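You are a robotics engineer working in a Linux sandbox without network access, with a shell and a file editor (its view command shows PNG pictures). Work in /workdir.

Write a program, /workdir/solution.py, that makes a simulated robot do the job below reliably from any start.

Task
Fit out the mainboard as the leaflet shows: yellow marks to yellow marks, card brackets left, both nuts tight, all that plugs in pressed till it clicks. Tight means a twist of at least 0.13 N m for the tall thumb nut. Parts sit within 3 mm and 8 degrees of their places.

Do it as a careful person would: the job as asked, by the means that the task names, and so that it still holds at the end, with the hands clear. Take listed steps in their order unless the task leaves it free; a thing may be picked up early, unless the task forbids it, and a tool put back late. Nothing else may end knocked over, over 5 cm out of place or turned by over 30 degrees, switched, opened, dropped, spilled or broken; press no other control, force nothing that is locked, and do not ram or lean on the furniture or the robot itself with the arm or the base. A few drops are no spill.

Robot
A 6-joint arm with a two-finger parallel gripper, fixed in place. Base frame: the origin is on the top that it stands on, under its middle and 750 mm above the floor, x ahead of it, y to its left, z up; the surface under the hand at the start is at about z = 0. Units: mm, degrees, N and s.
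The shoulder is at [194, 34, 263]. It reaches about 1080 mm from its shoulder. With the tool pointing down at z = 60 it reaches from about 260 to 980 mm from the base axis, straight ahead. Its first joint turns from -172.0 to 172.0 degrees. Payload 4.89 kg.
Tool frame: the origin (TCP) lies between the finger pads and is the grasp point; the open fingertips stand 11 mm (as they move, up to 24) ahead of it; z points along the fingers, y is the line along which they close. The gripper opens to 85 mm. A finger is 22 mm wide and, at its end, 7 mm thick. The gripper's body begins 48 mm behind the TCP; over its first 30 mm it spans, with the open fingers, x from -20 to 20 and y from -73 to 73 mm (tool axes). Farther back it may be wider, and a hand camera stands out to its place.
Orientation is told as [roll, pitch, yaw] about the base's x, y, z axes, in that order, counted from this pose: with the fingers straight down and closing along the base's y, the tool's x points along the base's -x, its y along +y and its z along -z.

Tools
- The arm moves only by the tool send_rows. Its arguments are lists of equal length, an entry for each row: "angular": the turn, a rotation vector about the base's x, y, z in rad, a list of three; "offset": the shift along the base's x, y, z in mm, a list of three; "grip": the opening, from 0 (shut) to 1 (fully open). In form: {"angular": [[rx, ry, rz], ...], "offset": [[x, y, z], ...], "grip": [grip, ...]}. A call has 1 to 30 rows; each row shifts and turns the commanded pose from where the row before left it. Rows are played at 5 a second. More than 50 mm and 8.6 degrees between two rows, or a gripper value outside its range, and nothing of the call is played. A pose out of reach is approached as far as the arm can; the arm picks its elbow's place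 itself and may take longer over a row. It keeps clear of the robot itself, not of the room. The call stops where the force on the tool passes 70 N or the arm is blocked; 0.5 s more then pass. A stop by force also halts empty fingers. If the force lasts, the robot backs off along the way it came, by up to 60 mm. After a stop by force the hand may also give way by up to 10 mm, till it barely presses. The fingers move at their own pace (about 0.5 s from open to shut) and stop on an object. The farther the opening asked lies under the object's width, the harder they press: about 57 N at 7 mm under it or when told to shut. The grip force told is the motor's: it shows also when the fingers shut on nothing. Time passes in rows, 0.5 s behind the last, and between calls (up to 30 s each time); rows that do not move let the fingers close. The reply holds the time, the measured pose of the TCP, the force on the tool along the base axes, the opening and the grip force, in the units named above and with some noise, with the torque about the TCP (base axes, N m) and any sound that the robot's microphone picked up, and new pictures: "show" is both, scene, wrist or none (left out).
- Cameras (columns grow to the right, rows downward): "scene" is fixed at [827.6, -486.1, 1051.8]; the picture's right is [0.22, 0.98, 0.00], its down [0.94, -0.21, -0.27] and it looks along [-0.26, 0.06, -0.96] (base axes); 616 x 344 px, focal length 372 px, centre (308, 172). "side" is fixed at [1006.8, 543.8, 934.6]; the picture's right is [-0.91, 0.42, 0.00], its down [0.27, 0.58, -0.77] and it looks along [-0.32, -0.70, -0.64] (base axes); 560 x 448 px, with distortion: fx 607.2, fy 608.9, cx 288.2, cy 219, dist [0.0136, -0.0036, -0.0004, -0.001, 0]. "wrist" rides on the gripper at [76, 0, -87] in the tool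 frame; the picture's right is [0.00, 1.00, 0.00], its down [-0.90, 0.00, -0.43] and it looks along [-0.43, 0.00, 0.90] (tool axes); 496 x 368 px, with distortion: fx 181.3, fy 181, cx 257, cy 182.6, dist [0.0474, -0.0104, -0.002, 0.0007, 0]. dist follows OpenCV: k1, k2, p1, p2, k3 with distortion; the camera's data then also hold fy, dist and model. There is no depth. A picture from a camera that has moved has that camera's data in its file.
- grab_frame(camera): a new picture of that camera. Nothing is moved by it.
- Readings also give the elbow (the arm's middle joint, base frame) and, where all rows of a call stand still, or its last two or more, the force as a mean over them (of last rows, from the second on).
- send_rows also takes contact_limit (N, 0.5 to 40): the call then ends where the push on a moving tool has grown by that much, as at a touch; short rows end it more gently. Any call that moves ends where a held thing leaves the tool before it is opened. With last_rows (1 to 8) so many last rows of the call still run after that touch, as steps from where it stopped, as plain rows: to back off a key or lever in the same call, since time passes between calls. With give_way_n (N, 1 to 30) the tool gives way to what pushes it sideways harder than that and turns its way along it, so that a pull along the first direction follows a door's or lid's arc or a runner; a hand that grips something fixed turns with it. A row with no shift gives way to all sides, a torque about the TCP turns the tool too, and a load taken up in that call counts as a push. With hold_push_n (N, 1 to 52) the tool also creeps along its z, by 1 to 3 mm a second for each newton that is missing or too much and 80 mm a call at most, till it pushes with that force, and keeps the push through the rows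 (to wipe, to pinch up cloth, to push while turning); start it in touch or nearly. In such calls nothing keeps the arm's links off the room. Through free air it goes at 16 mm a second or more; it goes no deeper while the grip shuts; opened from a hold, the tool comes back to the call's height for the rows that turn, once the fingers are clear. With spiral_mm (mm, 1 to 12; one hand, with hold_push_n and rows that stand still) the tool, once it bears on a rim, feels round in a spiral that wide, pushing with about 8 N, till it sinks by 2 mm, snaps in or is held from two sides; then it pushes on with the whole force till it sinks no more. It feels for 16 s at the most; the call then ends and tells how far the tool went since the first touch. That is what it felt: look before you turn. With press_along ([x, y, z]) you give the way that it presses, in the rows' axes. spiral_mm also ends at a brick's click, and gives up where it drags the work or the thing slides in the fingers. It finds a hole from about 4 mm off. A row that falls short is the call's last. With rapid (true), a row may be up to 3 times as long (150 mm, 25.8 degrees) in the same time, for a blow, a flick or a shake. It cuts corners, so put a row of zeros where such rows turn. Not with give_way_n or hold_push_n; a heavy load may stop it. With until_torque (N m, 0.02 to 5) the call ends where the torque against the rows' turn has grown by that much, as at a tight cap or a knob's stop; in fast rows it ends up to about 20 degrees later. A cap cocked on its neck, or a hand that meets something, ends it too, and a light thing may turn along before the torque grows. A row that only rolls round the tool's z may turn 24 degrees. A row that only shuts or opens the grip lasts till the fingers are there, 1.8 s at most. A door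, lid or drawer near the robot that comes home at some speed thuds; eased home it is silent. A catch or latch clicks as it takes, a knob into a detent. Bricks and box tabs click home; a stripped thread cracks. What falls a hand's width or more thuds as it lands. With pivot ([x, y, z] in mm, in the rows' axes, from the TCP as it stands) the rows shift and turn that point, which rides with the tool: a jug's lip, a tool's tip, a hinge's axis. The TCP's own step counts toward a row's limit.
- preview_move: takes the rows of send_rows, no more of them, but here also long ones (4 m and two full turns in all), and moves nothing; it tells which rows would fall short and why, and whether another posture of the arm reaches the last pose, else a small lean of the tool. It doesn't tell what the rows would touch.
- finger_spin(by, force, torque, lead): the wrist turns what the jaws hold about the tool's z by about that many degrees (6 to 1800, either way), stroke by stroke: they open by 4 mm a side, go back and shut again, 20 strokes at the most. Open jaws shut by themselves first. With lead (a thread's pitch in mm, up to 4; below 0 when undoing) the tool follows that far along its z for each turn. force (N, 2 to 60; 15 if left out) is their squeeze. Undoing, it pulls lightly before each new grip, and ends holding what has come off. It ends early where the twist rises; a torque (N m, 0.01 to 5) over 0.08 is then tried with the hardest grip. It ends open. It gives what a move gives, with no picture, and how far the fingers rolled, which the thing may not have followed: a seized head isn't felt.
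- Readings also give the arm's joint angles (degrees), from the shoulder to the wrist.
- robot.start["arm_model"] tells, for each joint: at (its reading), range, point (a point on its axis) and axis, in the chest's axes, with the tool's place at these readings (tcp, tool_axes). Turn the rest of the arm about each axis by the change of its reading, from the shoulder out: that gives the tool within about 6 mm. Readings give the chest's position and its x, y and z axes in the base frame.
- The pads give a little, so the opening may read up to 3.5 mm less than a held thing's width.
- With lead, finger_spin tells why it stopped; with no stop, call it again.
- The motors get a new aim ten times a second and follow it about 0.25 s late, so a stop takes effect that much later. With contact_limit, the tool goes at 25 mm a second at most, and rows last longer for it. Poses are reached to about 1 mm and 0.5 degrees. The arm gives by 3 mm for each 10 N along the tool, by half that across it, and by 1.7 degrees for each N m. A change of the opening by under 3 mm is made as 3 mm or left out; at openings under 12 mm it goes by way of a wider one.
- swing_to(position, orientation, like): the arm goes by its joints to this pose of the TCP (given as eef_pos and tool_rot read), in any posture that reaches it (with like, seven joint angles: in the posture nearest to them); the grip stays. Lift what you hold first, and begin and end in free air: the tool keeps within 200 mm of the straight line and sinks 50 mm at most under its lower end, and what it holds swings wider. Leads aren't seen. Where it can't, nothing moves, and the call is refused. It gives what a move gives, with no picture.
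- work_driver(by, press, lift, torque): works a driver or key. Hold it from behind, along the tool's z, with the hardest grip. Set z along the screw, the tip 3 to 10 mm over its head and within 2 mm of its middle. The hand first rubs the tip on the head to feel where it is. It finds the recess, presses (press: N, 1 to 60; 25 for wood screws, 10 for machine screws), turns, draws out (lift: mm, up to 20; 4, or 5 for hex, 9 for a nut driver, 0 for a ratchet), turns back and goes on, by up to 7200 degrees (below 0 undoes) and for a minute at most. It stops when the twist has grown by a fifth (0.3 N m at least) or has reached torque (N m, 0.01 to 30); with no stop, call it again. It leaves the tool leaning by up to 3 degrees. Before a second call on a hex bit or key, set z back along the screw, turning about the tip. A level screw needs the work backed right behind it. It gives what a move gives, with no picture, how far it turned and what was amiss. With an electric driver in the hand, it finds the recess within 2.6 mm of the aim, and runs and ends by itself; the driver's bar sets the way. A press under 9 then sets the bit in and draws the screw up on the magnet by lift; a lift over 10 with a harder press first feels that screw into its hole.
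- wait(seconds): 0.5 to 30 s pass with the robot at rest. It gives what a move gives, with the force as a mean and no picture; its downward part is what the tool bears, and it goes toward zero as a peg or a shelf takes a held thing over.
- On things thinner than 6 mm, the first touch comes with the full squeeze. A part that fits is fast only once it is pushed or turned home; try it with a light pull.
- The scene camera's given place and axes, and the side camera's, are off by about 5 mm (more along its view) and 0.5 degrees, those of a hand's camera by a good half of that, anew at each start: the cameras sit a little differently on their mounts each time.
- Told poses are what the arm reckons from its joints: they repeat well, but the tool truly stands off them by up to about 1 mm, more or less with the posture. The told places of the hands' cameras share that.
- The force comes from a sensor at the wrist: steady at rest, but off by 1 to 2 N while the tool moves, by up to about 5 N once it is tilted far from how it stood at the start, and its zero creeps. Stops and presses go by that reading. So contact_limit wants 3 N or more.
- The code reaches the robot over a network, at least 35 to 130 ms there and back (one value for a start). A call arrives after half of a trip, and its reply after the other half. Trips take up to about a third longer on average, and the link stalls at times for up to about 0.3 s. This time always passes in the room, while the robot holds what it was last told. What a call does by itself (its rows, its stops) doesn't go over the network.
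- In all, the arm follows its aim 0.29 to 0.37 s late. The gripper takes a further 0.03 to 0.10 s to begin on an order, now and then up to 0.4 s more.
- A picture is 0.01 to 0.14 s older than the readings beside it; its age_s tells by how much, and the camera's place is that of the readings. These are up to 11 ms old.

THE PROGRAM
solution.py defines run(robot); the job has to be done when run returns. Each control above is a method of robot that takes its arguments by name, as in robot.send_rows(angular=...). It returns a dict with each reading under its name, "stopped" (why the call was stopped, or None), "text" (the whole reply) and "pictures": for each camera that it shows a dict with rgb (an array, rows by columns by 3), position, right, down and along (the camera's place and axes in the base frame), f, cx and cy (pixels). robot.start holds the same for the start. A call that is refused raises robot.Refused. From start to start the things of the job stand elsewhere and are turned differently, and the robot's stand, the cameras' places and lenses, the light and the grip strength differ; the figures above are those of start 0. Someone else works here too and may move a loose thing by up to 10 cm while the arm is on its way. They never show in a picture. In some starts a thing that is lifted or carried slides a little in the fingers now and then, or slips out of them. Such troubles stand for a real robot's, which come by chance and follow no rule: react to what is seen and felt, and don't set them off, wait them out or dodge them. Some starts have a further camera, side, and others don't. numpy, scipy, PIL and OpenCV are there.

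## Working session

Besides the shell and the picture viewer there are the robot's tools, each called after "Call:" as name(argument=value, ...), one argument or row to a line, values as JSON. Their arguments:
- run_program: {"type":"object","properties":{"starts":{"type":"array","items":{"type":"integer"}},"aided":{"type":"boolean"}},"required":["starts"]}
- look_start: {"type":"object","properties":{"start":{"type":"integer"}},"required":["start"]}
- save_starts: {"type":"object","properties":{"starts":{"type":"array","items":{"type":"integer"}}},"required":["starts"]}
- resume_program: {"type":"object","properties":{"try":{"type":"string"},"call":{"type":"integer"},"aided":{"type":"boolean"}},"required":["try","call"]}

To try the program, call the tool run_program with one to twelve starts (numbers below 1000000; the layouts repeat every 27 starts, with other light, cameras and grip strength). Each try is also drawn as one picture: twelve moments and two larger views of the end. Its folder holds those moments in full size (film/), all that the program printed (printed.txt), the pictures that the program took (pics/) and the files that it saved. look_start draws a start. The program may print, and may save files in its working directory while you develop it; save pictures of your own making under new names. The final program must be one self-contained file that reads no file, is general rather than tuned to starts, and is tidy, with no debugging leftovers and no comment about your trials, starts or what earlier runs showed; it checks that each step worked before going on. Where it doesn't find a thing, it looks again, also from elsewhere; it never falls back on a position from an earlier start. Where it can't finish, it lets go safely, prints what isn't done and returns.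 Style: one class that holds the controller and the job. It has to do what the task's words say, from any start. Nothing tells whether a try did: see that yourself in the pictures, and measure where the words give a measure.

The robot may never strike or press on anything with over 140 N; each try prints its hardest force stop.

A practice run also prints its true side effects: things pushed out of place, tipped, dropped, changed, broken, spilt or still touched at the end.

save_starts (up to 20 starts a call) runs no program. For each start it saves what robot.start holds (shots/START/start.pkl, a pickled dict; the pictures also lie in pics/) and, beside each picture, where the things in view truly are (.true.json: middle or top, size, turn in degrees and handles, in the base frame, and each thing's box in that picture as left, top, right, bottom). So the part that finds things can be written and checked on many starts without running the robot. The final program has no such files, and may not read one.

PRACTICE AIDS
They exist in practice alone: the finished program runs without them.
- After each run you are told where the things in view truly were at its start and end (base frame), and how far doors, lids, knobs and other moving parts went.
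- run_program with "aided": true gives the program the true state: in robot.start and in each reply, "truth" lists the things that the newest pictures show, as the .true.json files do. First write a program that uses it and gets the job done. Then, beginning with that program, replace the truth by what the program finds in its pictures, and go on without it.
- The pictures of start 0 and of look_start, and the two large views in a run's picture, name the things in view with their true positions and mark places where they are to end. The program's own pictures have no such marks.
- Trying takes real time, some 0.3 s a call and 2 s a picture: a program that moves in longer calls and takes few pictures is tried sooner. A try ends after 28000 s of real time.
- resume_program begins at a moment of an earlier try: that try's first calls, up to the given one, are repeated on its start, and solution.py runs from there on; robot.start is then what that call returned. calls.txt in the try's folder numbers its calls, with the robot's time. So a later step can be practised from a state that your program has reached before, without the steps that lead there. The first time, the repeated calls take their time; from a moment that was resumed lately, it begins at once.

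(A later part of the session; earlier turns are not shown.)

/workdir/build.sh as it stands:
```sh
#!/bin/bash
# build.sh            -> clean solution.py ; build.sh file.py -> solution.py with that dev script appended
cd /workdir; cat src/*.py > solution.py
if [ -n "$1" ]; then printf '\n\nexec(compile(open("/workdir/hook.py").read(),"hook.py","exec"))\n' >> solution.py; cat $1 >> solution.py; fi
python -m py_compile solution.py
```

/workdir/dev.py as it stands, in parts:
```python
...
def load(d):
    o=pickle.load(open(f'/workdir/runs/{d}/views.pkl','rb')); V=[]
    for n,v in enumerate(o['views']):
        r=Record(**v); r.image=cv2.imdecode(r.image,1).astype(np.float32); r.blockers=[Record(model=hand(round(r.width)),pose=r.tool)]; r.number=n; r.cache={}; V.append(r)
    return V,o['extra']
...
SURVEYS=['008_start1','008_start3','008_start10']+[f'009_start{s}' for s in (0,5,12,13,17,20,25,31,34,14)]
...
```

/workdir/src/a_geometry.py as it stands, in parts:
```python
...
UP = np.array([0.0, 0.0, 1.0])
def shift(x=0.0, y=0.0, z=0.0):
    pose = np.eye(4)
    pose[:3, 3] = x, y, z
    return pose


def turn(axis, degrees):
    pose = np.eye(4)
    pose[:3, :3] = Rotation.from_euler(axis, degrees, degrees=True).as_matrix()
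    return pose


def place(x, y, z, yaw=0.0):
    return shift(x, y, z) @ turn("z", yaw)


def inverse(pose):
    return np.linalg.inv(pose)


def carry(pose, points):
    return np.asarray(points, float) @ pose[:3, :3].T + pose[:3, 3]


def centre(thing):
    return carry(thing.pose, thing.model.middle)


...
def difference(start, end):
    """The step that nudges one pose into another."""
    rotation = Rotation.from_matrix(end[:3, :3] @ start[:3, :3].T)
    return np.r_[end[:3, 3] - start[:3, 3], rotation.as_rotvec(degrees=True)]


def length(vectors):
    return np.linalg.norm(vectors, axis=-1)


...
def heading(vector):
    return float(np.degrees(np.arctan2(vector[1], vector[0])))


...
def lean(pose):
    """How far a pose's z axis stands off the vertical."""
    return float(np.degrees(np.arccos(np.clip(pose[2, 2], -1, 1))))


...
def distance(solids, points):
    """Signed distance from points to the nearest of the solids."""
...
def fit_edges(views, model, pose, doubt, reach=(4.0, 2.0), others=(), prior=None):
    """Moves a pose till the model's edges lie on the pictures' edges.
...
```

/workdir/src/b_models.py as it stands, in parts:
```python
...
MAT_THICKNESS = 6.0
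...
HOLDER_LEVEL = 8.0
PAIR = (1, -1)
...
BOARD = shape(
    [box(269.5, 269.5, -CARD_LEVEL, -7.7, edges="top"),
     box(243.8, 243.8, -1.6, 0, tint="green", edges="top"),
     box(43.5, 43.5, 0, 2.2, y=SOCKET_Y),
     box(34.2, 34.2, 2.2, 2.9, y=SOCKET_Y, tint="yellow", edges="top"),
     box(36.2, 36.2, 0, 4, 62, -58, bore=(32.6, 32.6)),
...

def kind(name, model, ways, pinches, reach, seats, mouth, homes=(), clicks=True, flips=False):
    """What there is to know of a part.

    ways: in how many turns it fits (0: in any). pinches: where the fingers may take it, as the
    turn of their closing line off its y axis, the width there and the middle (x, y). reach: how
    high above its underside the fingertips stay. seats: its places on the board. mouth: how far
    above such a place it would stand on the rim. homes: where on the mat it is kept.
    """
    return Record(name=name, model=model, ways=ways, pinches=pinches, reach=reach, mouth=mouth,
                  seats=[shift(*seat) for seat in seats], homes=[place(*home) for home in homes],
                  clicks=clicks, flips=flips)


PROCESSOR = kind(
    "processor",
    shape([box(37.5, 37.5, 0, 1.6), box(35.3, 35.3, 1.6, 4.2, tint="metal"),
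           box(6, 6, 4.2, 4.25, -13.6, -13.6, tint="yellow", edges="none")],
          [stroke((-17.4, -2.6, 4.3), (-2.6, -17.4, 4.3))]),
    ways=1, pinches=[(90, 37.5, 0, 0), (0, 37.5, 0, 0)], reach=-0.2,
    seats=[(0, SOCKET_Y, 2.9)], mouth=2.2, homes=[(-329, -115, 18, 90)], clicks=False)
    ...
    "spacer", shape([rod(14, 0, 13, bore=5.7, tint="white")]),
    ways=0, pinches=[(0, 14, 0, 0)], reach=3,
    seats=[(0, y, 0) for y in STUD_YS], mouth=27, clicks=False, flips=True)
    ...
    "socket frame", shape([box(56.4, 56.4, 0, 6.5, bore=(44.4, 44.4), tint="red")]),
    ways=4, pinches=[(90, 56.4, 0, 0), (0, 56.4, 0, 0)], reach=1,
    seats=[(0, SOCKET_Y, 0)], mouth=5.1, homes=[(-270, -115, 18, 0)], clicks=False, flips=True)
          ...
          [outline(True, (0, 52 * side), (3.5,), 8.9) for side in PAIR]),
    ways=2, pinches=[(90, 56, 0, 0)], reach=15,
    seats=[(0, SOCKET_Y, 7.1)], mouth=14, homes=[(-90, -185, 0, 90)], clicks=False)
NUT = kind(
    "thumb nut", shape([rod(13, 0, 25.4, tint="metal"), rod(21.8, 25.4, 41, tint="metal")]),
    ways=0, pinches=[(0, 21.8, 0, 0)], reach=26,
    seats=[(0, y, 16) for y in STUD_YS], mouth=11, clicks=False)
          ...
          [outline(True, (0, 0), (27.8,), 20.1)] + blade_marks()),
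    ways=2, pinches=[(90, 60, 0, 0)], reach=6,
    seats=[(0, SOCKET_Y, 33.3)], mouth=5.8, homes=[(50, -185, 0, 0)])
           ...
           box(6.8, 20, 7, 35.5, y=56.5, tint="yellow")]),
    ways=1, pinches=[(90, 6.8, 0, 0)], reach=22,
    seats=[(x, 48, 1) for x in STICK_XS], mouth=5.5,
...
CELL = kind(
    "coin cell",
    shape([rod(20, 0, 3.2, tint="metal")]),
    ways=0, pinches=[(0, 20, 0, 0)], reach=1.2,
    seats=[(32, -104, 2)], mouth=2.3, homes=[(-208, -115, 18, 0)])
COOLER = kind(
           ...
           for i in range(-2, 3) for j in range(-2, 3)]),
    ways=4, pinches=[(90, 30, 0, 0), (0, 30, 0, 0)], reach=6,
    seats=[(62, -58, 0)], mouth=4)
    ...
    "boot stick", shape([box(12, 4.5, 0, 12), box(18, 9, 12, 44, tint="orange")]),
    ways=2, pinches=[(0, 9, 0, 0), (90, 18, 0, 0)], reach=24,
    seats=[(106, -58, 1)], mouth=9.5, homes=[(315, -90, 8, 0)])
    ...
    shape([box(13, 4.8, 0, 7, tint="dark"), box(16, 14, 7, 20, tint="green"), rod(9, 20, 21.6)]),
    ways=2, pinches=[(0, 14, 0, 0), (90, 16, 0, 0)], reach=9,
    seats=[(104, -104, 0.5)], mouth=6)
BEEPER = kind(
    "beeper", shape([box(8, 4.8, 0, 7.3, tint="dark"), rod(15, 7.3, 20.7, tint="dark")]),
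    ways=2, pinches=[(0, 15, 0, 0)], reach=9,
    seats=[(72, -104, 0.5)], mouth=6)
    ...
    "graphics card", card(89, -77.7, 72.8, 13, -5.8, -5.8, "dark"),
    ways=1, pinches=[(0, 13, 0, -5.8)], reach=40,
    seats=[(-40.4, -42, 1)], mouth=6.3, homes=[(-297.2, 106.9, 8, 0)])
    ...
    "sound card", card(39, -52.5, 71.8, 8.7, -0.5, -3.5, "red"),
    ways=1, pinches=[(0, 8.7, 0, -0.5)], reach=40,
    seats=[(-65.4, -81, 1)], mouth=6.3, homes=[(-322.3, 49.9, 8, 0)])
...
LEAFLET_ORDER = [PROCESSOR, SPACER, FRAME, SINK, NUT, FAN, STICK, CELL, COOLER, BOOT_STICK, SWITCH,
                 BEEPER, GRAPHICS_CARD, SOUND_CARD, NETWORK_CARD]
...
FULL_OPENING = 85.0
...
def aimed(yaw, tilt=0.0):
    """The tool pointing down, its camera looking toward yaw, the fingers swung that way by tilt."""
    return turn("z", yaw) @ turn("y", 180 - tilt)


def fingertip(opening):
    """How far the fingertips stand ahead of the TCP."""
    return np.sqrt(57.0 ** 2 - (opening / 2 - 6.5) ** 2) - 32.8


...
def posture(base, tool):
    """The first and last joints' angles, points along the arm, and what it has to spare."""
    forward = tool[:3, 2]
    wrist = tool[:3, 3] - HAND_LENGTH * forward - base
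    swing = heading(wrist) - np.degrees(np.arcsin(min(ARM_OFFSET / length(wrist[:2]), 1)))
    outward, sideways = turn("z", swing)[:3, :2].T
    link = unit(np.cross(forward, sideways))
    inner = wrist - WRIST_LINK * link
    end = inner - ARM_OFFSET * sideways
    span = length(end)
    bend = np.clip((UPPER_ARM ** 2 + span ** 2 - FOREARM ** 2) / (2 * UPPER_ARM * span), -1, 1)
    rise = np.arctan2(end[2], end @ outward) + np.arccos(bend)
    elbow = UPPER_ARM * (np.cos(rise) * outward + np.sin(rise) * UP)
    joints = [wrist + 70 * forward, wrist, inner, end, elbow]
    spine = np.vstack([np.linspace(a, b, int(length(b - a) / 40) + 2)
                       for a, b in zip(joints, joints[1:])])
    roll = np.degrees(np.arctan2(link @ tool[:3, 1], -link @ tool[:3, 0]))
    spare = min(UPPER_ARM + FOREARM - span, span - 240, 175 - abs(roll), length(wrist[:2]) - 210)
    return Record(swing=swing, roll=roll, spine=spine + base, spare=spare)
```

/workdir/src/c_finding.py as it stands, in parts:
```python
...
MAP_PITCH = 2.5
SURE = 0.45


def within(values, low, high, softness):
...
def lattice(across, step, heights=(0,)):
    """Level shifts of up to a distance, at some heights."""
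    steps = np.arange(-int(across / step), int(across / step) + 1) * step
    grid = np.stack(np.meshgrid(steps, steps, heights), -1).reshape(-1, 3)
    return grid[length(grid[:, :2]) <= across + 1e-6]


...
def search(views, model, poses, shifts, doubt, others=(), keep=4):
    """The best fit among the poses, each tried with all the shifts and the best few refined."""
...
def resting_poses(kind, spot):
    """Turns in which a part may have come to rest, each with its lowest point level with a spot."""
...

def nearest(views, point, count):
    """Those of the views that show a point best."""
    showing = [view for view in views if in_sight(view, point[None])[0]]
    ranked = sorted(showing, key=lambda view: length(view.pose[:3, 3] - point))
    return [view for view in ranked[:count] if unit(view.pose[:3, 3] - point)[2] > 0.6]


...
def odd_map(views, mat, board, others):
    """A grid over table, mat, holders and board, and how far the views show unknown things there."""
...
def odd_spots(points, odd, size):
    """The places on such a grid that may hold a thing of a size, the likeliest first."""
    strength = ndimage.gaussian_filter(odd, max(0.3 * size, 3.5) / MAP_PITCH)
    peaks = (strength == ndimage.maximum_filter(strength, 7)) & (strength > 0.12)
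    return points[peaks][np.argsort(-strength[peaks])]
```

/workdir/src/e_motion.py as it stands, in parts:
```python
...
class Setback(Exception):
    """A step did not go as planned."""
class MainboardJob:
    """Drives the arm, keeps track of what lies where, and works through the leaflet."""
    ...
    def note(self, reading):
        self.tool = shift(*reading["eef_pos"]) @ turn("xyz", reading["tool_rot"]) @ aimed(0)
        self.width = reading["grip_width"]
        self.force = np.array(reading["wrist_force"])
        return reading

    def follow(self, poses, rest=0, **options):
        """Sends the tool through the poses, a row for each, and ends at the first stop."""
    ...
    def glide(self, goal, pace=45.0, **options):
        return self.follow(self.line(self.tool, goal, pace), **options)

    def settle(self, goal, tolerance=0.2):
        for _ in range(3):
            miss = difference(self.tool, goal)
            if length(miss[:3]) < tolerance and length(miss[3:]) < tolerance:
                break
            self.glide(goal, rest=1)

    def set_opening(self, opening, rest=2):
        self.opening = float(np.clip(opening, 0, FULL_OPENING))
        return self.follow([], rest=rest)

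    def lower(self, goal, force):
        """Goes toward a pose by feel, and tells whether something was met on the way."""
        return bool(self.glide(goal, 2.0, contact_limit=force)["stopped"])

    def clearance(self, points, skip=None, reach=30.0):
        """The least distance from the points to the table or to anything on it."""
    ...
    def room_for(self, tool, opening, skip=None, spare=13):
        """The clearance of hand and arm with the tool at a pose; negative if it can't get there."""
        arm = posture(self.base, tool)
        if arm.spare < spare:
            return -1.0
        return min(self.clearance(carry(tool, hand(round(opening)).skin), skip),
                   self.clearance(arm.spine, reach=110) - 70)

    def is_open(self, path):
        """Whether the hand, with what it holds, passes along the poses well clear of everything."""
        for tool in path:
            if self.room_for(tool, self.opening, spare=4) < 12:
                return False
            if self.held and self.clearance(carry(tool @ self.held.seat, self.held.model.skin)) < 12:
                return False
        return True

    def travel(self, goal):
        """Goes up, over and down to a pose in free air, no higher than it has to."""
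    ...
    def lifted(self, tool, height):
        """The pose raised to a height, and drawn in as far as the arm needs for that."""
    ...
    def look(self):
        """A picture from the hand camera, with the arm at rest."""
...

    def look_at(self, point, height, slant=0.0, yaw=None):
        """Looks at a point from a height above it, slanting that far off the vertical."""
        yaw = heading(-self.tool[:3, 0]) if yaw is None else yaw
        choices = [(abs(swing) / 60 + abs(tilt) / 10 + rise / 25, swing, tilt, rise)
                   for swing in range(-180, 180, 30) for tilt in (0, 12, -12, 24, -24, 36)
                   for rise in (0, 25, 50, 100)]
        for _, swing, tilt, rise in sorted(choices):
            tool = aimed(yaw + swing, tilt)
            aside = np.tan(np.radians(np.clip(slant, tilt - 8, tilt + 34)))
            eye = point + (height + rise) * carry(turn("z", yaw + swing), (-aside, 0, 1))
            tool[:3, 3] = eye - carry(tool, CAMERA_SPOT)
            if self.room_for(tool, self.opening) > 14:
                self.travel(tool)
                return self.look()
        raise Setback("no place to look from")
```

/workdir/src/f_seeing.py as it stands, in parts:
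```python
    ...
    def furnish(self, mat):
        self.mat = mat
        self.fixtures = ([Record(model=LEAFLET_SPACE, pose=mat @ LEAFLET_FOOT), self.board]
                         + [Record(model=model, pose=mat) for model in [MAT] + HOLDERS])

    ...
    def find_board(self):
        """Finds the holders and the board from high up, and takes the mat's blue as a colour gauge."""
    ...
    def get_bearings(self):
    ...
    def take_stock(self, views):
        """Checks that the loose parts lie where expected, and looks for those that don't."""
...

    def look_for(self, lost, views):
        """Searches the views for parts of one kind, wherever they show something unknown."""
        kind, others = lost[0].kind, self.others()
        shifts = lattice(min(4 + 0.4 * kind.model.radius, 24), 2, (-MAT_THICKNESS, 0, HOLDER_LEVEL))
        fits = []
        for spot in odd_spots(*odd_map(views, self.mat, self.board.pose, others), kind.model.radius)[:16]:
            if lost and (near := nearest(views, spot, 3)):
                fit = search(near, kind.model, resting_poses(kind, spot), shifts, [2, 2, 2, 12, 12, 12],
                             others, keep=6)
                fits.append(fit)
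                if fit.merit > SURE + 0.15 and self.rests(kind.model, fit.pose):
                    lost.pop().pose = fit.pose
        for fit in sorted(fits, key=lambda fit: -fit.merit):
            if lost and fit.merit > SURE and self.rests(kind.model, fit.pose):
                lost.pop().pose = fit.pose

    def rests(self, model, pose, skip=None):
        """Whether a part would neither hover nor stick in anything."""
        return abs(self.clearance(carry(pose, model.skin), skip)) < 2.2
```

```bash
cd /workdir; python - <<'E'
import re
s=open('src/b_models.py').read()
rep={
'pinches=[(90, 37.5, 0, 0), (0, 37.5, 0, 0)]':'pinches=[(90, 37.5, 0, 0, 1), (0, 37.5, 0, 0, 1)]',
'pinches=[(0, 14, 0, 0)], reach=3':'pinches=[(None, 14, 0, 0, 6.5)], reach=3',
'pinches=[(90, 56.4, 0, 0), (0, 56.4, 0, 0)]':'pinches=[(90, 56.4, 0, 0, 3), (0, 56.4, 0, 0, 3)]',
'pinches=[(90, 56, 0, 0)]':'pinches=[(90, 56, 0, 0, 21)]',
'pinches=[(0, 21.8, 0, 0)]':'pinches=[(None, 21.8, 0, 0, 33)]',
'pinches=[(90, 60, 0, 0)]':'pinches=[(90, 60, 0, 0, 13)]',
'pinches=[(90, 6.8, 0, 0)]':'pinches=[(90, 6.8, 0, 0, 22)]',
'pinches=[(0, 20, 0, 0)]':'pinches=[(None, 20, 0, 0, 1.6)]',
'pinches=[(90, 30, 0, 0), (0, 30, 0, 0)]':'pinches=[(90, 30, 0, 0, 8), (0, 30, 0, 0, 8)]',
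'pinches=[(0, 9, 0, 0), (90, 18, 0, 0)]':'pinches=[(0, 9, 0, 0, 30), (90, 18, 0, 0, 30)]',
'pinches=[(0, 14, 0, 0), (90, 16, 0, 0)]':'pinches=[(0, 14, 0, 0, 13.5), (90, 16, 0, 0, 13.5)]',
'pinches=[(0, 15, 0, 0)]':'pinches=[(None, 15, 0, 0, 14)]',
'pinches=[(0, 13, 0, -5.8)]':'pinches=[(0, 13, 0, -5.8, 50)]',
'pinches=[(0, 8.7, 0, -0.5)]':'pinches=[(0, 8.7, 0, -0.5, 50)]',
"turn of their closing line off its y axis, the width there and the middle (x, y). reach: how\n    high above":"turn of their closing line off its y axis (None: any), the width there and the middle. reach:\n    how high above",
}
for a,b in rep.items():
    assert a in s,a
    s=s.replace(a,b)
open('src/b_models.py','w').write(s)

s=open('src/e_motion.py').read()
s=s.replace("self.held.seat","self.held.in_hand")
s=s.replace("def look_at(self, point, height, slant=0.0, yaw=None):","def look_at(self, point, height, slant=0.0, yaw=None, sideways=0.0):")
s=s.replace('''carry(turn("z", yaw + swing), (-aside, 0, 1))''','''carry(turn("z", yaw + swing), (-aside, sideways, 1))''')
open('src/e_motion.py','w').write(s)

s=open('src/f_seeing.py').read()
s=s[:s.index("    def look_for(")]+'''    def look_for(self, lost, views):
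        """Searches the views for parts of one kind, wherever they show something unknown."""
        kind, others = lost[0].kind, self.others()
        shifts = lattice(min(4 + 0.4 * kind.model.radius, 24), 2, (-MAT_THICKNESS, 0, HOLDER_LEVEL))
        spots = odd_spots(*odd_map(views, self.mat, self.board.pose, others), kind.model.radius)
        fits = []
        for spot in spots[:16]:
            near = nearest(views, spot, 3)
            if near and sum(fit.merit > SURE + 0.1 for fit in fits) < len(lost):
                fit = search(near, kind.model, resting_poses(kind, spot), shifts, LOOSE, others, 6)
                if fit.merit > SURE - 0.1 and self.rests(kind.model, fit.pose):
                    fits.append(fit)
        for fit in sorted(fits, key=lambda fit: -fit.merit)[:len(lost) + 3]:
            if lost and self.rests(kind.model, fit.pose) and self.inspect(lost[-1], fit.pose):
                lost.pop()

    def rests(self, model, pose, skip=None):
        """Whether a part would neither hover nor stick in anything."""
        points, back = carry(pose, model.skin), inverse(pose)
        overlaps = any(distance(model.solids, carry(back @ part.pose, part.model.skin)).min() < -3
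                       for part in self.parts if part is not skip and part.pose is not None)
        return (not overlaps and self.clearance(points + 3.5 * UP, skip) > -1.8
                and self.clearance(points, skip) < 3.5)

    def inspect(self, part, pose):
        """Looks closely at where a part seems to lie, and tells whether it does."""
        part.pose, model = pose, part.model
        middle = centre(part)
        self.opening = FULL_OPENING
        views = [self.look_at(middle, 135 + model.radius / 2, slant, sideways=sideways)
                 for slant, sideways in ((0, 0.45), (28, 0), (0, -0.45))]
        others = self.others(part)
        rolls = np.arange(0, 360 / max(part.kind.ways, 1), 15 if part.kind is BEEPER else 90)
        poses = [pose @ turn("z", roll) for roll in (rolls if part.kind.ways else [0])]
        fit = search(views, model, poses, lattice(4, 1, (-2, 0, 2)), LOOSE, others, len(poses))
        if fit.merit < SURE + 0.1:
            foot = middle * (1, 1, 0) + UP * carry(pose, model.corners)[:, 2].min()
            afresh = search(views, model, resting_poses(part.kind, foot),
                            lattice(10, 1.5, (-3, 0, 3)), LOOSE, others, 6)
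            fit = max(fit, afresh, key=lambda fit: fit.merit)
        found = fit.merit > SURE and self.rests(model, fit.pose, part)
        part.pose = upright(part.kind, fit.pose) if found else None
        return found
'''
open('src/f_seeing.py','w').write(s)

s=open('src/c_finding.py').read()
s=s.replace("SURE = 0.45\n","SURE = 0.45\nLOOSE = [2, 2, 2, 12, 12, 12]\n")
s=s.replace('''def nearest(views''','''def upright(kind, pose):
    """Of the poses that look alike for a part that has no right way up, the one with z upward."""
    if kind.flips and pose[2, 2] < 0:
        return pose @ shift(z=2 * kind.model.middle[2]) @ turn("x", 180)
    return pose


def nearest(views''')
open('src/c_finding.py','w').write(s)
E
cat > src/g_handling.py <<'E'

    # ------------------------------------------------------------ planning

    def grips(self, part, purpose):
        """Ways to take a part as it lies, the best first, to mount, stand or lay it."""
        found = []
        for grip in pinches(part, purpose):
            for rise in (0, 1.5, 3, 5, 8):
                raised = shift(*rise * part.pose[2, :3]) @ grip.pose
                tool = part.pose @ raised
                room = min(self.room_for(tool, opening, part)
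                           for opening in (grip.width, grip.width + 2 * FINGER_GAP))
                if room > 0.8 or room == -1:
                    break
            area = pad_area(part.model, raised, grip.width)
            if room > 0.8 and area > 8 and posture(self.base, shift(z=HOVER) @ tool).spare > 8:
                swing = abs(posture(self.base, tool).roll - posture(self.base, self.tool).roll)
                grip.pose = raised
                grip.merit += min(room, 4) + min(area, 60) / 12 - swing / 400
                found.append(grip)
        return sorted(found, key=lambda grip: -grip.merit)

    def best_plan(self, part, grips, goals):
        """The best pair of a grip and one of the goals, as poses of the part, that go with it."""
        best = None
        for grip in grips:
            for goal in goals(grip):
                if best and best.merit >= grip.merit + goal.merit - 0.05:
                    break
                tool = goal.pose @ grip.pose
                room = min(self.room_for(tool, opening, part)
                           for opening in (grip.width, grip.width + 2 * FINGER_GAP))
                merit = grip.merit + goal.merit + min(room - goal.room, 0)
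                if (room > 0.4 and posture(self.base, shift(z=HOVER) @ tool).spare > 8
                        and abs(posture(self.base, tool).roll) < goal.roll
                        and (best is None or merit > best.merit)):
                    best = Record(grip=grip, goal=goal, merit=merit)
        return best

    def plan_mounting(self, part):
        kind = part.kind
        taken = [other.seat for other in self.parts if other.kind is kind and other.seat is not None]
        seat = next(seat for seat in kind.seats
                    if all(length(seat[:3, 3] - other[:3, 3]) > 5 for other in taken))
        seats = [seat @ turn("z", yaw) for yaw in np.arange(0, 360, 360 / (kind.ways or 12))]
        goals = [Record(pose=self.board.pose @ seat, seat=seat, merit=0, room=kind.room,
                        roll=100 if kind is NUT else 160) for seat in seats]
        return self.best_plan(part, self.grips(part, "mount"), lambda grip: goals)

    def plan_setting_down(self, part, purpose):
        """A plan to leave the part standing or lying on a free spot of the mat."""
        spots = []
        for x in range(-420, 421, 20):
            for y in range(-200, 121, 20):
                spot = carry(self.mat, (x, y, 0))
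                free = min(self.clearance(spot[None] + z * UP, part, 90) / z for z in (30, 60))
                low = min(self.clearance(spot + UP * 9 + offset, part, 20)
                          for offset in [lattice(part.model.radius + 22, 6)])
                if low > 8.5:
                    spots.append((3 * free - length(spot - centre(part)) / 250, spot))
        spots = sorted(spots, key=lambda entry: -entry[0])[:8]

        def goals(grip):
            level = np.eye(4)
            level[:3, :3] = Rotation.align_vectors([UP], [grip.top])[0].as_matrix()
            level = level @ shift(*-part.model.middle)
            low = min(carry(level, part.model.corners)[:, 2].min(),
                      carry(level @ grip.pose, finger_corners(grip.width))[:, 2].min() - 1)
            return [Record(pose=place(*spot - low * UP, yaw) @ level, seat=None, merit=merit, room=1,
                           roll=160) for merit, spot in spots for yaw in range(0, 360, 30)]

        return self.best_plan(part, self.grips(part, purpose)[:12], goals)

    # ------------------------------------------------------------ handling

    def pick(self, part, grip):
        """Takes a part, after a last look at it from between the fingers."""
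        self.opening = min(grip.width + 2 * FINGER_GAP + 22, FULL_OPENING)
        self.travel(shift(z=HOVER) @ part.pose @ grip.pose)
        fit = search([self.look()], part.model, [part.pose], lattice(2, 0.5),
                     [1, 1, 0.3, 0.5, 0.5, 1.5], self.others(part))
        if fit.merit < SURE - 0.05:
            raise Setback("it is not where it was")
        if not part.kind.ways:
            fit.pose = fit.pose @ turn("z", -heading((inverse(part.pose) @ fit.pose)[:3, 0]))
        part.pose = fit.pose
        tool = part.pose @ grip.pose
        self.opening = grip.width + 2 * FINGER_GAP
        self.glide(shift(z=HOVER - 5) @ tool, rest=2)
        self.settle(shift(z=HOVER - 5) @ tool)
        if self.lower(tool, 8):
            raise Setback("the fingers met something")
        self.settle(tool)
        self.set_opening(grip.width - part.kind.squeeze, rest=4)
        if not -4 < self.width - grip.width < 2:
            raise Setback("the grip has the wrong width")
        self.held, part.in_hand = part, inverse(grip.pose)
        if self.glide(shift(z=HOVER) @ tool, 15)["stopped"]:
            raise Setback("it did not come up")

    def release(self, width):
        self.set_opening(width + 2 * FINGER_GAP, rest=3)
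        part, self.held = self.held, None
        part.pose = self.tool @ part.in_hand

    def rise(self):
        self.glide(self.lifted(self.tool, self.tool[2, 3] + HOVER), 15)

    def look_in_hand(self):
        """Measures how the held part sits in the fingers, and returns the view."""
        part, view = self.held, self.look()
        doubt = np.kron(np.eye(2), self.tool[:3, :3]) * [0.8, 0.3, 0.4, 0.5, 1.5, 0.7]
        fit = fit_edges([view], part.model, self.tool @ part.in_hand, doubt, (3, 2, 1.5),
                        self.others(part))
        part.pose, part.in_hand = fit.pose, inverse(self.tool) @ fit.pose
        return view

    def set_down(self, part, plan):
        self.travel(shift(z=HOVER - 10) @ plan.goal.pose @ plan.grip.pose)
        self.look_in_hand()
        tool = plan.goal.pose @ inverse(part.in_hand)
        self.glide(shift(z=8) @ tool, 10, rest=1)
        self.lower(shift(z=-1) @ tool, 3.5)
        self.release(plan.grip.width)
        self.rise()
        if not self.inspect(part, part.pose):
            raise Setback("it did not stay where it was put")

    def mount_part(self, part, plan):
        kind, seat = part.kind, plan.goal.seat
        self.travel(shift(z=kind.mouth + 14) @ self.board.pose @ seat @ plan.grip.pose)
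        view = self.look_in_hand()
        board = fit_edges([view], BOARD, self.board.pose, [1.5, 1.5, 0.3, 0.1, 0.1, 0.4], (4, 2, 1.5),
                          self.parts_about())
        if board.score < 0.4:
            raise Setback("the board is not where it was")
        tool = board.pose @ seat @ inverse(part.in_hand)
        self.glide(shift(z=kind.mouth + 4) @ tool, 10, rest=1)
        self.settle(shift(z=kind.mouth + 4) @ tool)
        self.seat_part(part, tool)
        self.release(plan.grip.width)
        part.seat, part.pose = seat, self.board.pose @ seat
        self.rise()

    def parts_about(self):
        return [part for part in self.parts if part.pose is not None]

    def seat_part(self, part, tool):
        self.lower(shift(z=-4) @ tool, 5)

    # ------------------------------------------------------------ the job

    def fit_part(self, part):
        for _ in range(6):
            plan = (self.plan_mounting(part) or self.plan_setting_down(part, "stand")
                    or self.plan_setting_down(part, "lay"))
            if plan is None:
                raise Setback("no way to take it")
            self.pick(part, plan.grip)
            if plan.goal.seat is not None:
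                return self.mount_part(part, plan)
            self.set_down(part, plan)
E
cat > src/d_grips.py <<'E'


# ---------------------------------------------------------------- grips

FINGER_GAP = 4.0
HOVER = 35.0
STEEPEST = 56.0


def finger_corners(width):
    return np.array([(11 * side, 0, fingertip(width)) for side in PAIR])


def pad_area(model, grip, width):
    """How much of the less covered pad lies on the part, with the tool at a pose in its axes."""
    x, z = np.meshgrid(np.arange(-10.5, 11), fingertip(width) - np.arange(0.5, 30))
    pads = [np.stack([x, np.full(x.shape, side * (width / 2 - 0.6)), z], -1) for side in PAIR]
    return min((distance(model.solids, carry(grip, pad)) < 0).sum() for pad in pads)


def pinches(part, purpose):
    """Tool poses, in a part's axes, that suit both how it lies and how it is to be put down.

    Each comes with the part's axis that will then point up. The fingers lean about their closing
    line, and their corners keep off the ground at both ends of the move.
    """
    kind, corners, up = part.kind, part.model.corners, part.pose[2, :3]
    for angle, width, *middle in kind.pinches:
        for yaw in heading(up) + np.arange(0, 360, 15) if angle is None else (angle, angle + 180):
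            frame = place(*middle, yaw)
            if abs(frame[:3, 1] @ up) > 0.35:
                continue
            for top in [UP] if purpose != "lay" else [side * frame[:3, 0] for side in PAIR]:
                floor = {"mount": kind.reach, "stand": 1 - 4 * kind.flips,
                         "lay": (corners @ top).min() - 3}[purpose]
                for tilt in range(-180, 180, 5):
                    pose = frame @ aimed(0, tilt) @ shift(z=12 - fingertip(width))
                    first, last = np.degrees(np.arccos(np.clip(-pose[:3, 2] @ np.c_[up, top], -1, 1)))
                    most = STEEPEST if purpose != "mount" else 1 if kind is NUT else 26
                    if first > STEEPEST or last > most:
                        continue
                    for axis, level in ((top, floor), (up, (corners @ up).min() + min(1.3, kind.reach))):
                        low = (carry(pose, finger_corners(width)) @ axis).min()
                        pose = shift(*axis * max(level - low, 0)) @ pose
                    cost = (first / 40) ** 2 + (last / 40) ** 2 + last / 6 * (purpose == "mount")
                    yield Record(pose=pose, width=width, top=top, merit=-cost)
E
python - <<'E'
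s=open('/workdir/src/b_models.py').read()
s=s.replace("clicks=clicks, flips=flips)","clicks=clicks, flips=flips, room=4, squeeze=7)")
open('/workdir/src/b_models.py','w').write(s)
E
cat > t10.py <<'E'
from dev import *
import dev
CAL=pickle.load(open('cal.pkl','rb'))
for d in SURVEYS[int(sys.argv[1]):int(sys.argv[2])]:
    V,x=load(d); mount,B,M=CAL[d]
    j=MainboardJob(Record(start=x['start'])); j.furnish(M); j.look_at=lambda *a:V[0]; j.find_board(); j.board.pose=B; j.furnish(M); V=V[5:]
    for v in V: v.pose=v.told@mount; v.image=np.float32(v.image*j.gain)
    for kind in LEAFLET_ORDER:
        homes = [M @ home for home in kind.homes] or [None] * len(kind.seats)
        j.parts += [Record(kind=kind, model=kind.model, pose=home, seat=None, done=False) for home in homes]
    def insp(p,pose): p.pose=upright(p.kind,pose); return True
    j.inspect=insp; j.take_stock(V)
    pickle.dump([p.pose for p in j.parts],open(f'tmp/{d}.pkl','wb')); print(d,[p.kind.name for p in j.parts if p.pose is None],flush=True)
E
export OMP_NUM_THREADS=1 OPENBLAS_NUM_THREADS=1; (timeout 570 python -u t10.py 0 7 > tmp/o1 2>&1 & timeout 570 python -u t10.py 7 13 > tmp/o2 2>&1; wait); cat tmp/o1 tmp/o2
cat > t11.py <<'E'
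from dev import *
CAL=pickle.load(open('cal.pkl','rb'))
for d in [SURVEYS[int(k)] for k in sys.argv[1:]]:
    V,x=load(d); mount,B,M=CAL[d]; j=MainboardJob(Record(start=x['start'])); j.board.pose=B; j.furnish(M)
    for kind in LEAFLET_ORDER: j.parts += [Record(kind=kind, model=kind.model, pose=None, seat=None, done=False) for _ in kind.seats]
    for p,P in zip(j.parts,pickle.load(open(f'tmp/{d}.pkl','rb'))): p.pose=P
    print(d); t0=time.time()
    for p in j.parts:
        if p.pose is None: continue
        o=f'  {p.kind.name[:7]} L{lean(p.pose):.0f}'
        for k in range(4):
            t=time.time(); plan=j.plan_mounting(p); w='M'
            if not plan: plan=j.plan_setting_down(p,'stand'); w='S'
            if not plan: plan=j.plan_setting_down(p,'lay'); w='L'
            if not plan: o+=' NONE'; break
            a,b=p.pose@plan.grip.pose,plan.goal.pose@plan.grip.pose; g=plan.grip
            o+=f' {w}[{180-lean(a):.0f}>{180-lean(b):.0f} r{j.room_for(a,g.width+8,p):.1f},{j.room_for(b,g.width+8,p):.1f} a{pad_area(p.model,g.pose,g.width)} {time.time()-t:.0f}s]'
            j.tool=b; p.pose=plan.goal.pose
            if w=='M': p.seat=plan.goal.seat; break
            p.pose=shift(z=6-carry(p.pose,p.model.corners)[:,2].min())@p.pose
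        print(o,end=';')
    print(round(time.time()-t0))
E
timeout 200 python -u t11.py 0 3
```

```text
008_start1 []
008_start3 []
008_start10 []
009_start0 []
009_start5 []
009_start12 ['spacer']
009_start13 []
009_start17 []
009_start20 []
009_start25 []
009_start31 []
009_start34 []
009_start14 []
008_start1
  process L0 M[10>10 r10.4,2.0 a10 0s];  spacer L0 M[0>0 r3.1,3.2 a60 2s];  spacer L2 M[2>0 r2.5,3.2 a60 4s];  socket  L0 M[0>0 r8.2,2.7 a114 0s];  heat si L1 M[1>0 r15.9,17.8 a374 0s];  thumb n L90 S[45>45 r2.6,10.6 a99 2s] M[0>0 r26.6,4.8 a120 0s];  thumb n L91 S[41>50 r2.2,17.1 a101 2s] M[0>0 r26.6,8.4 a120 0s];  fan L1 M[1>0 r6.9,6.4 a308 0s];  memory  L0 M[0>0 r14.2,7.3 a286 0s];  memory  L0 M[0>0 r14.2,7.3 a286 0s];  memory  L1 M[1>0 r14.1,2.1 a286 0s];  memory  L1 M[1>0 r14.3,2.1 a286 0s];  coin ce L0 S[0>0 r8.0,1.6 a12 5s] S[0>0 r1.6,1.6 a12 7s] S[0>0 r1.6,1.6 a12 7s] S[0>0 r1.6,1.6 a12 7s];  chipset L0 M[5>5 r7.6,2.9 a200 0s];  boot st L2 M[2>0 r15.5,14.8 a360 0s];  power s L179 L[44>45 r1.2,1.2 a108 3s] S[45>45 r1.6,1.2 a107 1s] M[10>10 r9.4,4.6 a131 0s];  beeper L94 S[44>50 r1.9,1.1 a53 2s] M[10>10 r9.4,3.4 a59 2s];  graphic L1 M[6>5 r5.8,13.4 a482 0s];  sound c L2 M[2>0 r17.4,5.7 a506 0s];  network L2 M[10>10 r53.6,1.6 a467 0s];47
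009_start0
  process L0 M[5>5 r10.5,2.0 a19 0s];  spacer L1 M[1>0 r3.5,3.2 a60 2s];  spacer L1 M[9>10 r3.6,3.2 a48 8s];  socket  L0 M[0>0 r8.6,2.7 a114 0s];  heat si L2 M[2>0 r15.4,17.8 a374 0s];  thumb n L91 S[41>50 r1.0,7.5 a101 2s] M[0>0 r26.6,8.4 a120 0s];  thumb n L87 S[32>55 r1.3,3.9 a97 2s] S[0>0 r21.6,21.5 a128 5s] S[0>0 r21.6,21.5 a128 5s] S[0>0 r21.6,21.5 a128 5s];  fan L0 M[0>0 r7.2,6.4 a308 0s];  memory  L1 M[1>0 r14.3,7.3 a286 0s];  memory  L0 M[0>0 r14.1,7.3 a286 0s];  memory  L1 M[1>0 r14.0,2.1 a286 0s];  memory  L1 M[1>0 r14.0,2.1 a286 0s];  coin ce L0 S[0>0 r8.0,1.6 a12 6s] S[0>0 r1.6,1.6 a12 5s] S[0>0 r1.6,1.6 a12 5s] S[0>0 r1.6,1.6 a12 5s];  chipset L1 M[1>0 r7.3,2.9 a220 0s];  boot st L2 M[2>0 r15.4,14.8 a360 0s];  power s L93 L[5>0 r1.7,4.3 a130 3s] S[45>45 r1.6,1.2 a107 1s] M[0>0 r9.3,4.1 a154 0s];  beeper L89 L[6>5 r1.3,1.6 a78 3s] S[40>50 r1.6,1.1 a60 2s] M[0>0 r9.3,6.5 a72 1s];  graphic L2 M[2>0 r5.4,13.1 a506 0s];  sound c L2 M[2>0 r17.6,5.7 a506 0s];  network L2 M[2>0 r54.0,2.1 a506 0s];61
```

```bash
cd /workdir; python - <<'E'
s=open('src/b_models.py').read()
s=s.replace("joints = [wrist + 70 * forward, wrist, inner, end, elbow]","joints = [wrist + 70 * forward, wrist - 20 * forward, wrist, inner, end - 20 * sideways, end, elbow]")
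s=s.replace("clicks=True, flips=False):","clicks=True, flips=False,\n         proud=0.0):").replace("room=4, squeeze=7)","proud=proud, room=4, squeeze=7)")
s=s.replace("mouth=2.3, homes=[(-208, -115, 18, 0)])","mouth=2.3, homes=[(-208, -115, 18, 0)], proud=1.7)")
open('src/b_models.py','w').write(s)
s=open('src/e_motion.py').read()
s=s.replace("reach=110) - 70)","reach=90) - 50)")
open('src/e_motion.py','w').write(s)
s=open('src/g_handling.py').read()
s=s.replace("Record(pose=self.board.pose @ seat, seat=seat,","Record(pose=shift(z=kind.proud) @ self.board.pose @ seat, seat=seat,")
open('src/g_handling.py','w').write(s)
E
cat > hook.py <<'E'
# dev only: records views, logs fits and stops, keeps the job's state for resuming
import pickle, time, json, os, traceback
VIEWS=[]; T0=time.time(); LOGF=open('log.txt','w'); CALLS=[0]
def L(*a):
    print(f'[{CALLS[0]}]',*a,file=LOGF,flush=True)
def desc(T): return f"{np.round(T[:3,3],2)} yaw {heading(T[:3,0]):.1f} lean {lean(T):.1f}"
def dd(a,b): return np.round(difference(a,b),2).tolist()
np.set_printoptions(suppress=True,linewidth=200)
def mname(m): return ([k.name for k in LEAFLET_ORDER if k.model is m]+['board' if m is BOARD else 'other'])[0]
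class Spy:
    def __init__(s,r): s.r=r; s.start=r.start; s.Refused=r.Refused
    def __getattr__(s,n):
        def call(**k):
            CALLS[0]+=1; r=getattr(s.r,n)(**k)
            o={a:b for a,b in k.items() if a not in('angular','offset','grip','show')}
            extra={a:b for a,b in r.items() if a not in s.start and a not in('stopped','text','pictures','truth')}
            if 'eef_pos' in r and (o or r.get('stopped') or 'sound' in r['text'].lower()):
                L(n,o,'->',r.get('stopped'),r['eef_pos'],'F',r['wrist_force'],'T',r['ft_torque'],'w',r['grip_width'],r['grip_force'],extra)
            if 'truth' in r: s.truth=r['truth']
            s.last=r
            return r
        return call
_look=MainboardJob.look
def _hooked(self):
    v=_look(self); VIEWS.append(dict(tag=getattr(self,'tag',''),told=v.told,pose=v.pose,tool=v.tool,width=self.width,focal=v.focal,centre=v.centre,distortion=v.distortion,image=cv2.imencode('.png',np.clip(v.image,0,255).astype(np.uint8))[1],call=CALLS[0],poses=[p.pose for p in self.parts],board=self.board.pose,mat=self.mat)); v.number=len(VIEWS)-1
    return v
MainboardJob.look=_hooked
FITS=[]; DEPTH=[0]
_search,_fit=search,fit_edges
def _logfit(w,views,model,start,f):
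    ns=[getattr(v,'number',-1) for v in views]; FITS.append(dict(kind=mname(model),views=ns,pose=f.pose,start=start,score=f.score,merit=getattr(f,'merit',None),who=w))
    L(' ',w,len(FITS)-1,mname(model),'v',ns[:4],f'score {f.score:.2f} seen {f.seen:.0f}',f'merit {f.merit:.2f} e{f.edges:.2f} c{f.colours:.2f}' if hasattr(f,'merit') else '',dd(start@shift(*model.middle),f.pose@shift(*model.middle)),f'lean {lean(f.pose):.1f}')
def search(views,model,poses,*a,**k):
    DEPTH[0]+=1
    try: f=_search(views,model,poses,*a,**k)
    finally: DEPTH[0]-=1
    if not DEPTH[0]: _logfit('search',views,model,poses[0],f)
    return f
def fit_edges(views,model,pose,*a,**k):
    f=_fit(views,model,pose,*a,**k)
    if not DEPTH[0]: _logfit('fit',views,model,pose,f)
    return f
_cal=calibrate
def calibrate(*a):
    DEPTH[0]+=1; c=_cal(*a); DEPTH[0]-=1; L('calibrated',round(c.score,2),dd(np.eye(4),c.mount),desc(c.pose)); return c
def _trace(name,show):
    f=getattr(MainboardJob,name)
    def g(self,*a,**k):
        L('>',name,show(self,*a,**k)); return f(self,*a,**k)
    setattr(MainboardJob,name,g)
_trace('pick',lambda j,p,g:f'{p.kind.name} at {carry(inverse(j.mat),centre(p)).round(1)} lean {lean(p.pose):.0f} tilt {180-lean(p.pose@g.pose):.0f} area {pad_area(p.model,g.pose,g.width)}')
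_trace('set_down',lambda j,p,pl:f'at {carry(inverse(j.mat),pl.goal.pose[:3,3]).round(1)} lean {lean(pl.goal.pose):.0f} w {j.width}')
_trace('mount_part',lambda j,p,pl:f'tilt {180-lean(pl.goal.pose@pl.grip.pose):.0f} w {j.width}')
_trace('inspect',lambda j,p,P:f'{p.kind.name} at {carry(inverse(j.mat)@P,p.model.middle).round(1)} lean {lean(P):.0f}')
_init=Setback.__init__
def _sb(self,*a): L('SETBACK',*a); _init(self,*a)
Setback.__init__=_sb
def save_state(j):
    d={k:v for k,v in j.__dict__.items() if k not in('robot','parts','fixtures','board','held','tool','width','force')}
    d['_parts']=[{k:v for k,v in p.__dict__.items() if k not in('kind','model')}|{'name':p.kind.name} for p in j.parts]; d['_board']=j.board.pose
    os.makedirs('states',exist_ok=True); pickle.dump(d,open(f'states/{CALLS[0]}.pkl','wb')); L('STATE',CALLS[0],f'{time.time()-T0:.0f}s')
def load_state(j,f):
    d=pickle.load(open(f,'rb')); K={k.name:k for k in LEAFLET_ORDER}; CALLS[0]=int(os.path.basename(f)[:-4])
    j.parts=[Record(kind=K[p['name']],model=K[p['name']].model,**{k:v for k,v in p.items() if k!='name'}) for p in d.pop('_parts')]; j.board.pose=d.pop('_board'); j.__dict__.update(d); j.furnish(j.mat)
def save_views(extra=None):
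    pickle.dump(dict(views=VIEWS,extra=extra,fits=FITS),open('views.pkl','wb'))
E
cat > x2.py <<'E'
def seat_part(self, part, tool):
    H=lambda: round(self.tool[2,3]-tool[2,3],2)
    met=self.lower(shift(z=-4) @ tool, 5); L('   contact',met,'height',H(),dd(tool,self.tool)); L(self.robot.last['text'][-300:] if part.kind is PROCESSOR else '')
    if part.kind is NUT:
        for k in range(4):
            r=self.note(self.robot.finger_spin(by=1080,force=15,torque=0.2,lead=1.0)); L('   spin height',H(),r['text'])
            if r['stopped']: break
        return
    if H()>max(part.kind.mouth-1.5,1.5) and part.kind is not CELL:
        r=self.follow([],rest=5,hold_push_n=12,spiral_mm=3,press_along=[0,0,-1]); L('   spiral height',H(),dd(tool,self.tool),r['text'])
    if part.kind is CELL:
        return
    for f in (10,20,35,50) if part.kind.clicks else (10,):
        r=self.follow([],rest=8,hold_push_n=f,press_along=[0,0,-1]); L('   push',f,'height',H(),dd(tool,self.tool))
        if 'click' in r['text']: L(r['text']); break
    self.glide(shift(z=-0.15*self.force[2]*-1)@self.tool if False else self.tool)
MainboardJob.seat_part=seat_part
def run(robot):
    j=MainboardJob(Spy(robot))
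    try:
        j.get_bearings(); L('lost',[p.kind.name for p in j.parts if p.pose is None])
        for p in j.parts:
            save_state(j); L('=====',p.kind.name)
            if p.pose is None: continue
            try: j.fit_part(p)
            except Setback:
                if j.held: j.release(j.width)
                j.opening=max(j.opening,j.width+6); j.rise()
    except Exception: L(traceback.format_exc()); print(traceback.format_exc())
    finally: save_views()
E
./build.sh x2.py; cat fake.py | head -40
```

```text
"kinematic stand-in for dry runs"
import numpy as np,pickle
from scipy.spatial.transform import Rotation as Rot
class Fake:
    def __init__(s,n):
        from t1 import truth
        s.start=pickle.load(open(f'/workdir/shots/{n}/start.pkl','rb')); s.start['truth']=truth(n); s.o=dict(s.start); s.rows=0
    def send_rows(s,angular,offset,grip,**k):
        p=np.array(s.o['eef_pos'],float); R=Rot.from_euler('xyz',s.o['tool_rot'],degrees=True)
        assert len(grip)<=30
        for a,o in zip(angular,offset):
            assert np.linalg.norm(o)<=50 and np.degrees(np.linalg.norm(a))<8.6,(a,o)
            p=p+o; R=Rot.from_rotvec(a)*R; s.rows+=1
        s.o=dict(s.o,eef_pos=p,tool_rot=R.as_euler('xyz',degrees=True),grip_width=grip[-1]*85); return s.o
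```

Call:
run_program(
  starts=[6,0],
)

```text
start 6: the program ran to its end; ended at 194 s after 87 calls; force stops 0; side effects: none; picture: runs/010_start6/film.png
truly, at the start (base frame, mm): mainboard middle [546.0, -400.0, 28.0], turned 90.0 degrees; processor middle [661.0, -729.0, 26.0], turned -180.0 degrees; socket frame middle [661.0, -670.0, 27.0], turned 90.0 degrees; heat sink middle [731.0, -490.0, 22.0], turned -180.0 degrees; spacer middle [392.0, -191.0, 13.0], turned 153.0 degrees; spacer middle [646.0, -231.0, 13.0], turned -70.0 degrees; memory stick middle [501.0, -157.0, 32.0], turned 90.0 degrees; memory stick middle [501.0, -119.0, 32.0], turned 90.0 degrees; memory stick middle [501.0, -81.0, 32.0], turned 90.0 degrees; memory stick middle [501.0, -43.0, 32.0], turned 90.0 degrees; graphics card middle [446.0, -701.0, 52.0], turned 90.0 degrees; sound card middle [502.0, -713.0, 52.0], turned 90.0 degrees; network card middle [557.0, -733.0, 52.0], turned 90.0 degrees; beeper middle [390.0, -98.0, 13.0], turned 138.0 degrees; power switch middle [671.0, -128.0, 13.0], turned 173.0 degrees; boot stick middle [636.0, -85.0, 36.0], turned 90.0 degrees
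truly, at the end (base frame, mm): mainboard middle [546.0, -400.0, 28.0], turned 90.0 degrees; processor middle [661.0, -729.0, 26.0], turned -180.0 degrees; socket frame middle [661.0, -670.0, 27.0], turned 90.0 degrees; heat sink middle [731.0, -490.0, 22.0], turned -180.0 degrees; spacer middle [392.0, -191.0, 13.0], turned 153.0 degrees; spacer middle [646.0, -231.0, 13.0], turned -70.0 degrees; memory stick middle [501.0, -157.0, 32.0], turned 90.0 degrees; memory stick middle [501.0, -119.0, 32.0], turned 90.0 degrees; memory stick middle [501.0, -81.0, 32.0], turned 90.0 degrees; memory stick middle [501.0, -43.0, 32.0], turned 90.0 degrees; graphics card middle [446.0, -701.0, 52.0], turned 90.0 degrees; sound card middle [502.0, -713.0, 52.0], turned 90.0 degrees; network card middle [557.0, -733.0, 52.0], turned 90.0 degrees; beeper middle [390.0, -98.0, 13.0], turned 138.0 degrees; power switch middle [671.0, -128.0, 13.0], turned 173.0 degrees; boot stick middle [636.0, -85.0, 36.0], turned 90.0 degrees
Traceback (most recent call last):
  File "solution.py", line 1447, in run
    try: j.fit_part(p)
         ~~~~~~~~~~^^^
  File "solution.py", line 1415, in fit_part
    raise Setback("no way to take it")
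<run_path>.Setback: no way to take it

During handling of the above exception, another exception occurred:

Traceback (most recent call last):
  File "solution.py", line 1450, in run
    j.opening=max(j.opening,j.width+6); j.rise()
                                        ~~~~~~^^
  File "solution.py", line 1364, in rise
    self.glide(self.lifted(self.tool, self.tool[2, 3] + HOVER), 15)
    ~~~~~~~~~~^^^^^^^^^^^^^^^^^^^^^^^^^^^^^^^^^^^^^^^^^^^^^^^^^^^^^
  File "solution.py", line 1021, in glide
    return self.follow(self.line(self.tool, goal, pace), **options)
           ~~~~~~~~~~~^^^^^^^^^^^^^^^^^^^^^^^^^^^^^^^^^^^^^^^^^^^^^
  File "solution.py", line 997, in follow
    reading = self.note(self.robot.send_rows(
                        ~~~~~~~~~~~~~~~~~~~~^
  File "hook.py", line 14, in call
Refused: 1.0729411764705883 is not a number from 0 to 1

start 0: the program ran to its end; ended at 1350 s after 658 calls; force stops 0; side effects: pc network is still touched; picture: runs/010_start0/film.png
truly, at the start (base frame, mm): mainboard middle [497.0, -402.0, 28.0], turned 90.0 degrees; processor middle [610.0, -732.0, 26.0], turned 180.0 degrees; socket frame middle [611.0, -673.0, 27.0], turned 90.0 degrees; heat sink middle [701.0, -481.0, 22.0], turned -161.0 degrees; spacer middle [584.0, -240.0, 13.0], turned -38.0 degrees; spacer middle [723.0, -226.0, 13.0], turned -156.0 degrees; memory stick middle [454.0, -159.0, 32.0], turned 90.0 degrees; memory stick middle [454.0, -121.0, 32.0], turned 90.0 degrees; memory stick middle [454.0, -83.0, 32.0], turned 90.0 degrees; memory stick middle [455.0, -45.0, 32.0], turned 90.0 degrees; graphics card middle [395.0, -702.0, 52.0], turned 90.0 degrees; sound card middle [451.0, -715.0, 52.0], turned 90.0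 degrees; network card middle [506.0, -735.0, 52.0], turned 90.0 degrees; beeper middle [435.0, 14.0, 14.0], turned 97.0 degrees; power switch middle [514.0, 26.0, 13.0], turned -70.0 degrees; boot stick middle [589.0, -87.0, 36.0], turned 90.0 degrees
truly, at the end (base frame, mm): mainboard middle [498.0, -403.0, 28.0], turned 90.0 degrees; processor middle [444.0, -433.0, 30.0], turned 106.0 degrees; socket frame middle [440.0, -410.0, 33.0], turned 89.0 degrees; heat sink middle [444.0, -403.0, 52.0], turned -90.0 degrees; spacer middle [391.0, -402.0, 29.0], turned -100.0 degrees; spacer middle [494.0, -403.0, 29.0], turned 145.0 degrees; memory stick middle [455.0, -184.0, 17.0], turned -90.0 degrees; memory stick middle [455.0, -115.0, 32.0], turned 90.0 degrees; memory stick middle [450.0, -460.0, 41.0], turned 90.0 degrees; memory stick middle [451.0, -344.0, 41.0], turned 89.0 degrees; graphics card middle [597.0, -448.0, 37.0], turned 85.0 degrees; sound card middle [687.0, -449.0, 15.0], turned 103.0 degrees; network card middle [614.0, -481.0, 83.0], turned 90.0 degrees; beeper middle [603.0, -331.0, 40.0], turned -76.0 degrees; power switch middle [548.0, -138.0, 15.0], turned -135.0 degrees; boot stick middle [557.0, -297.0, 45.0], turned 90.0 degrees
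```

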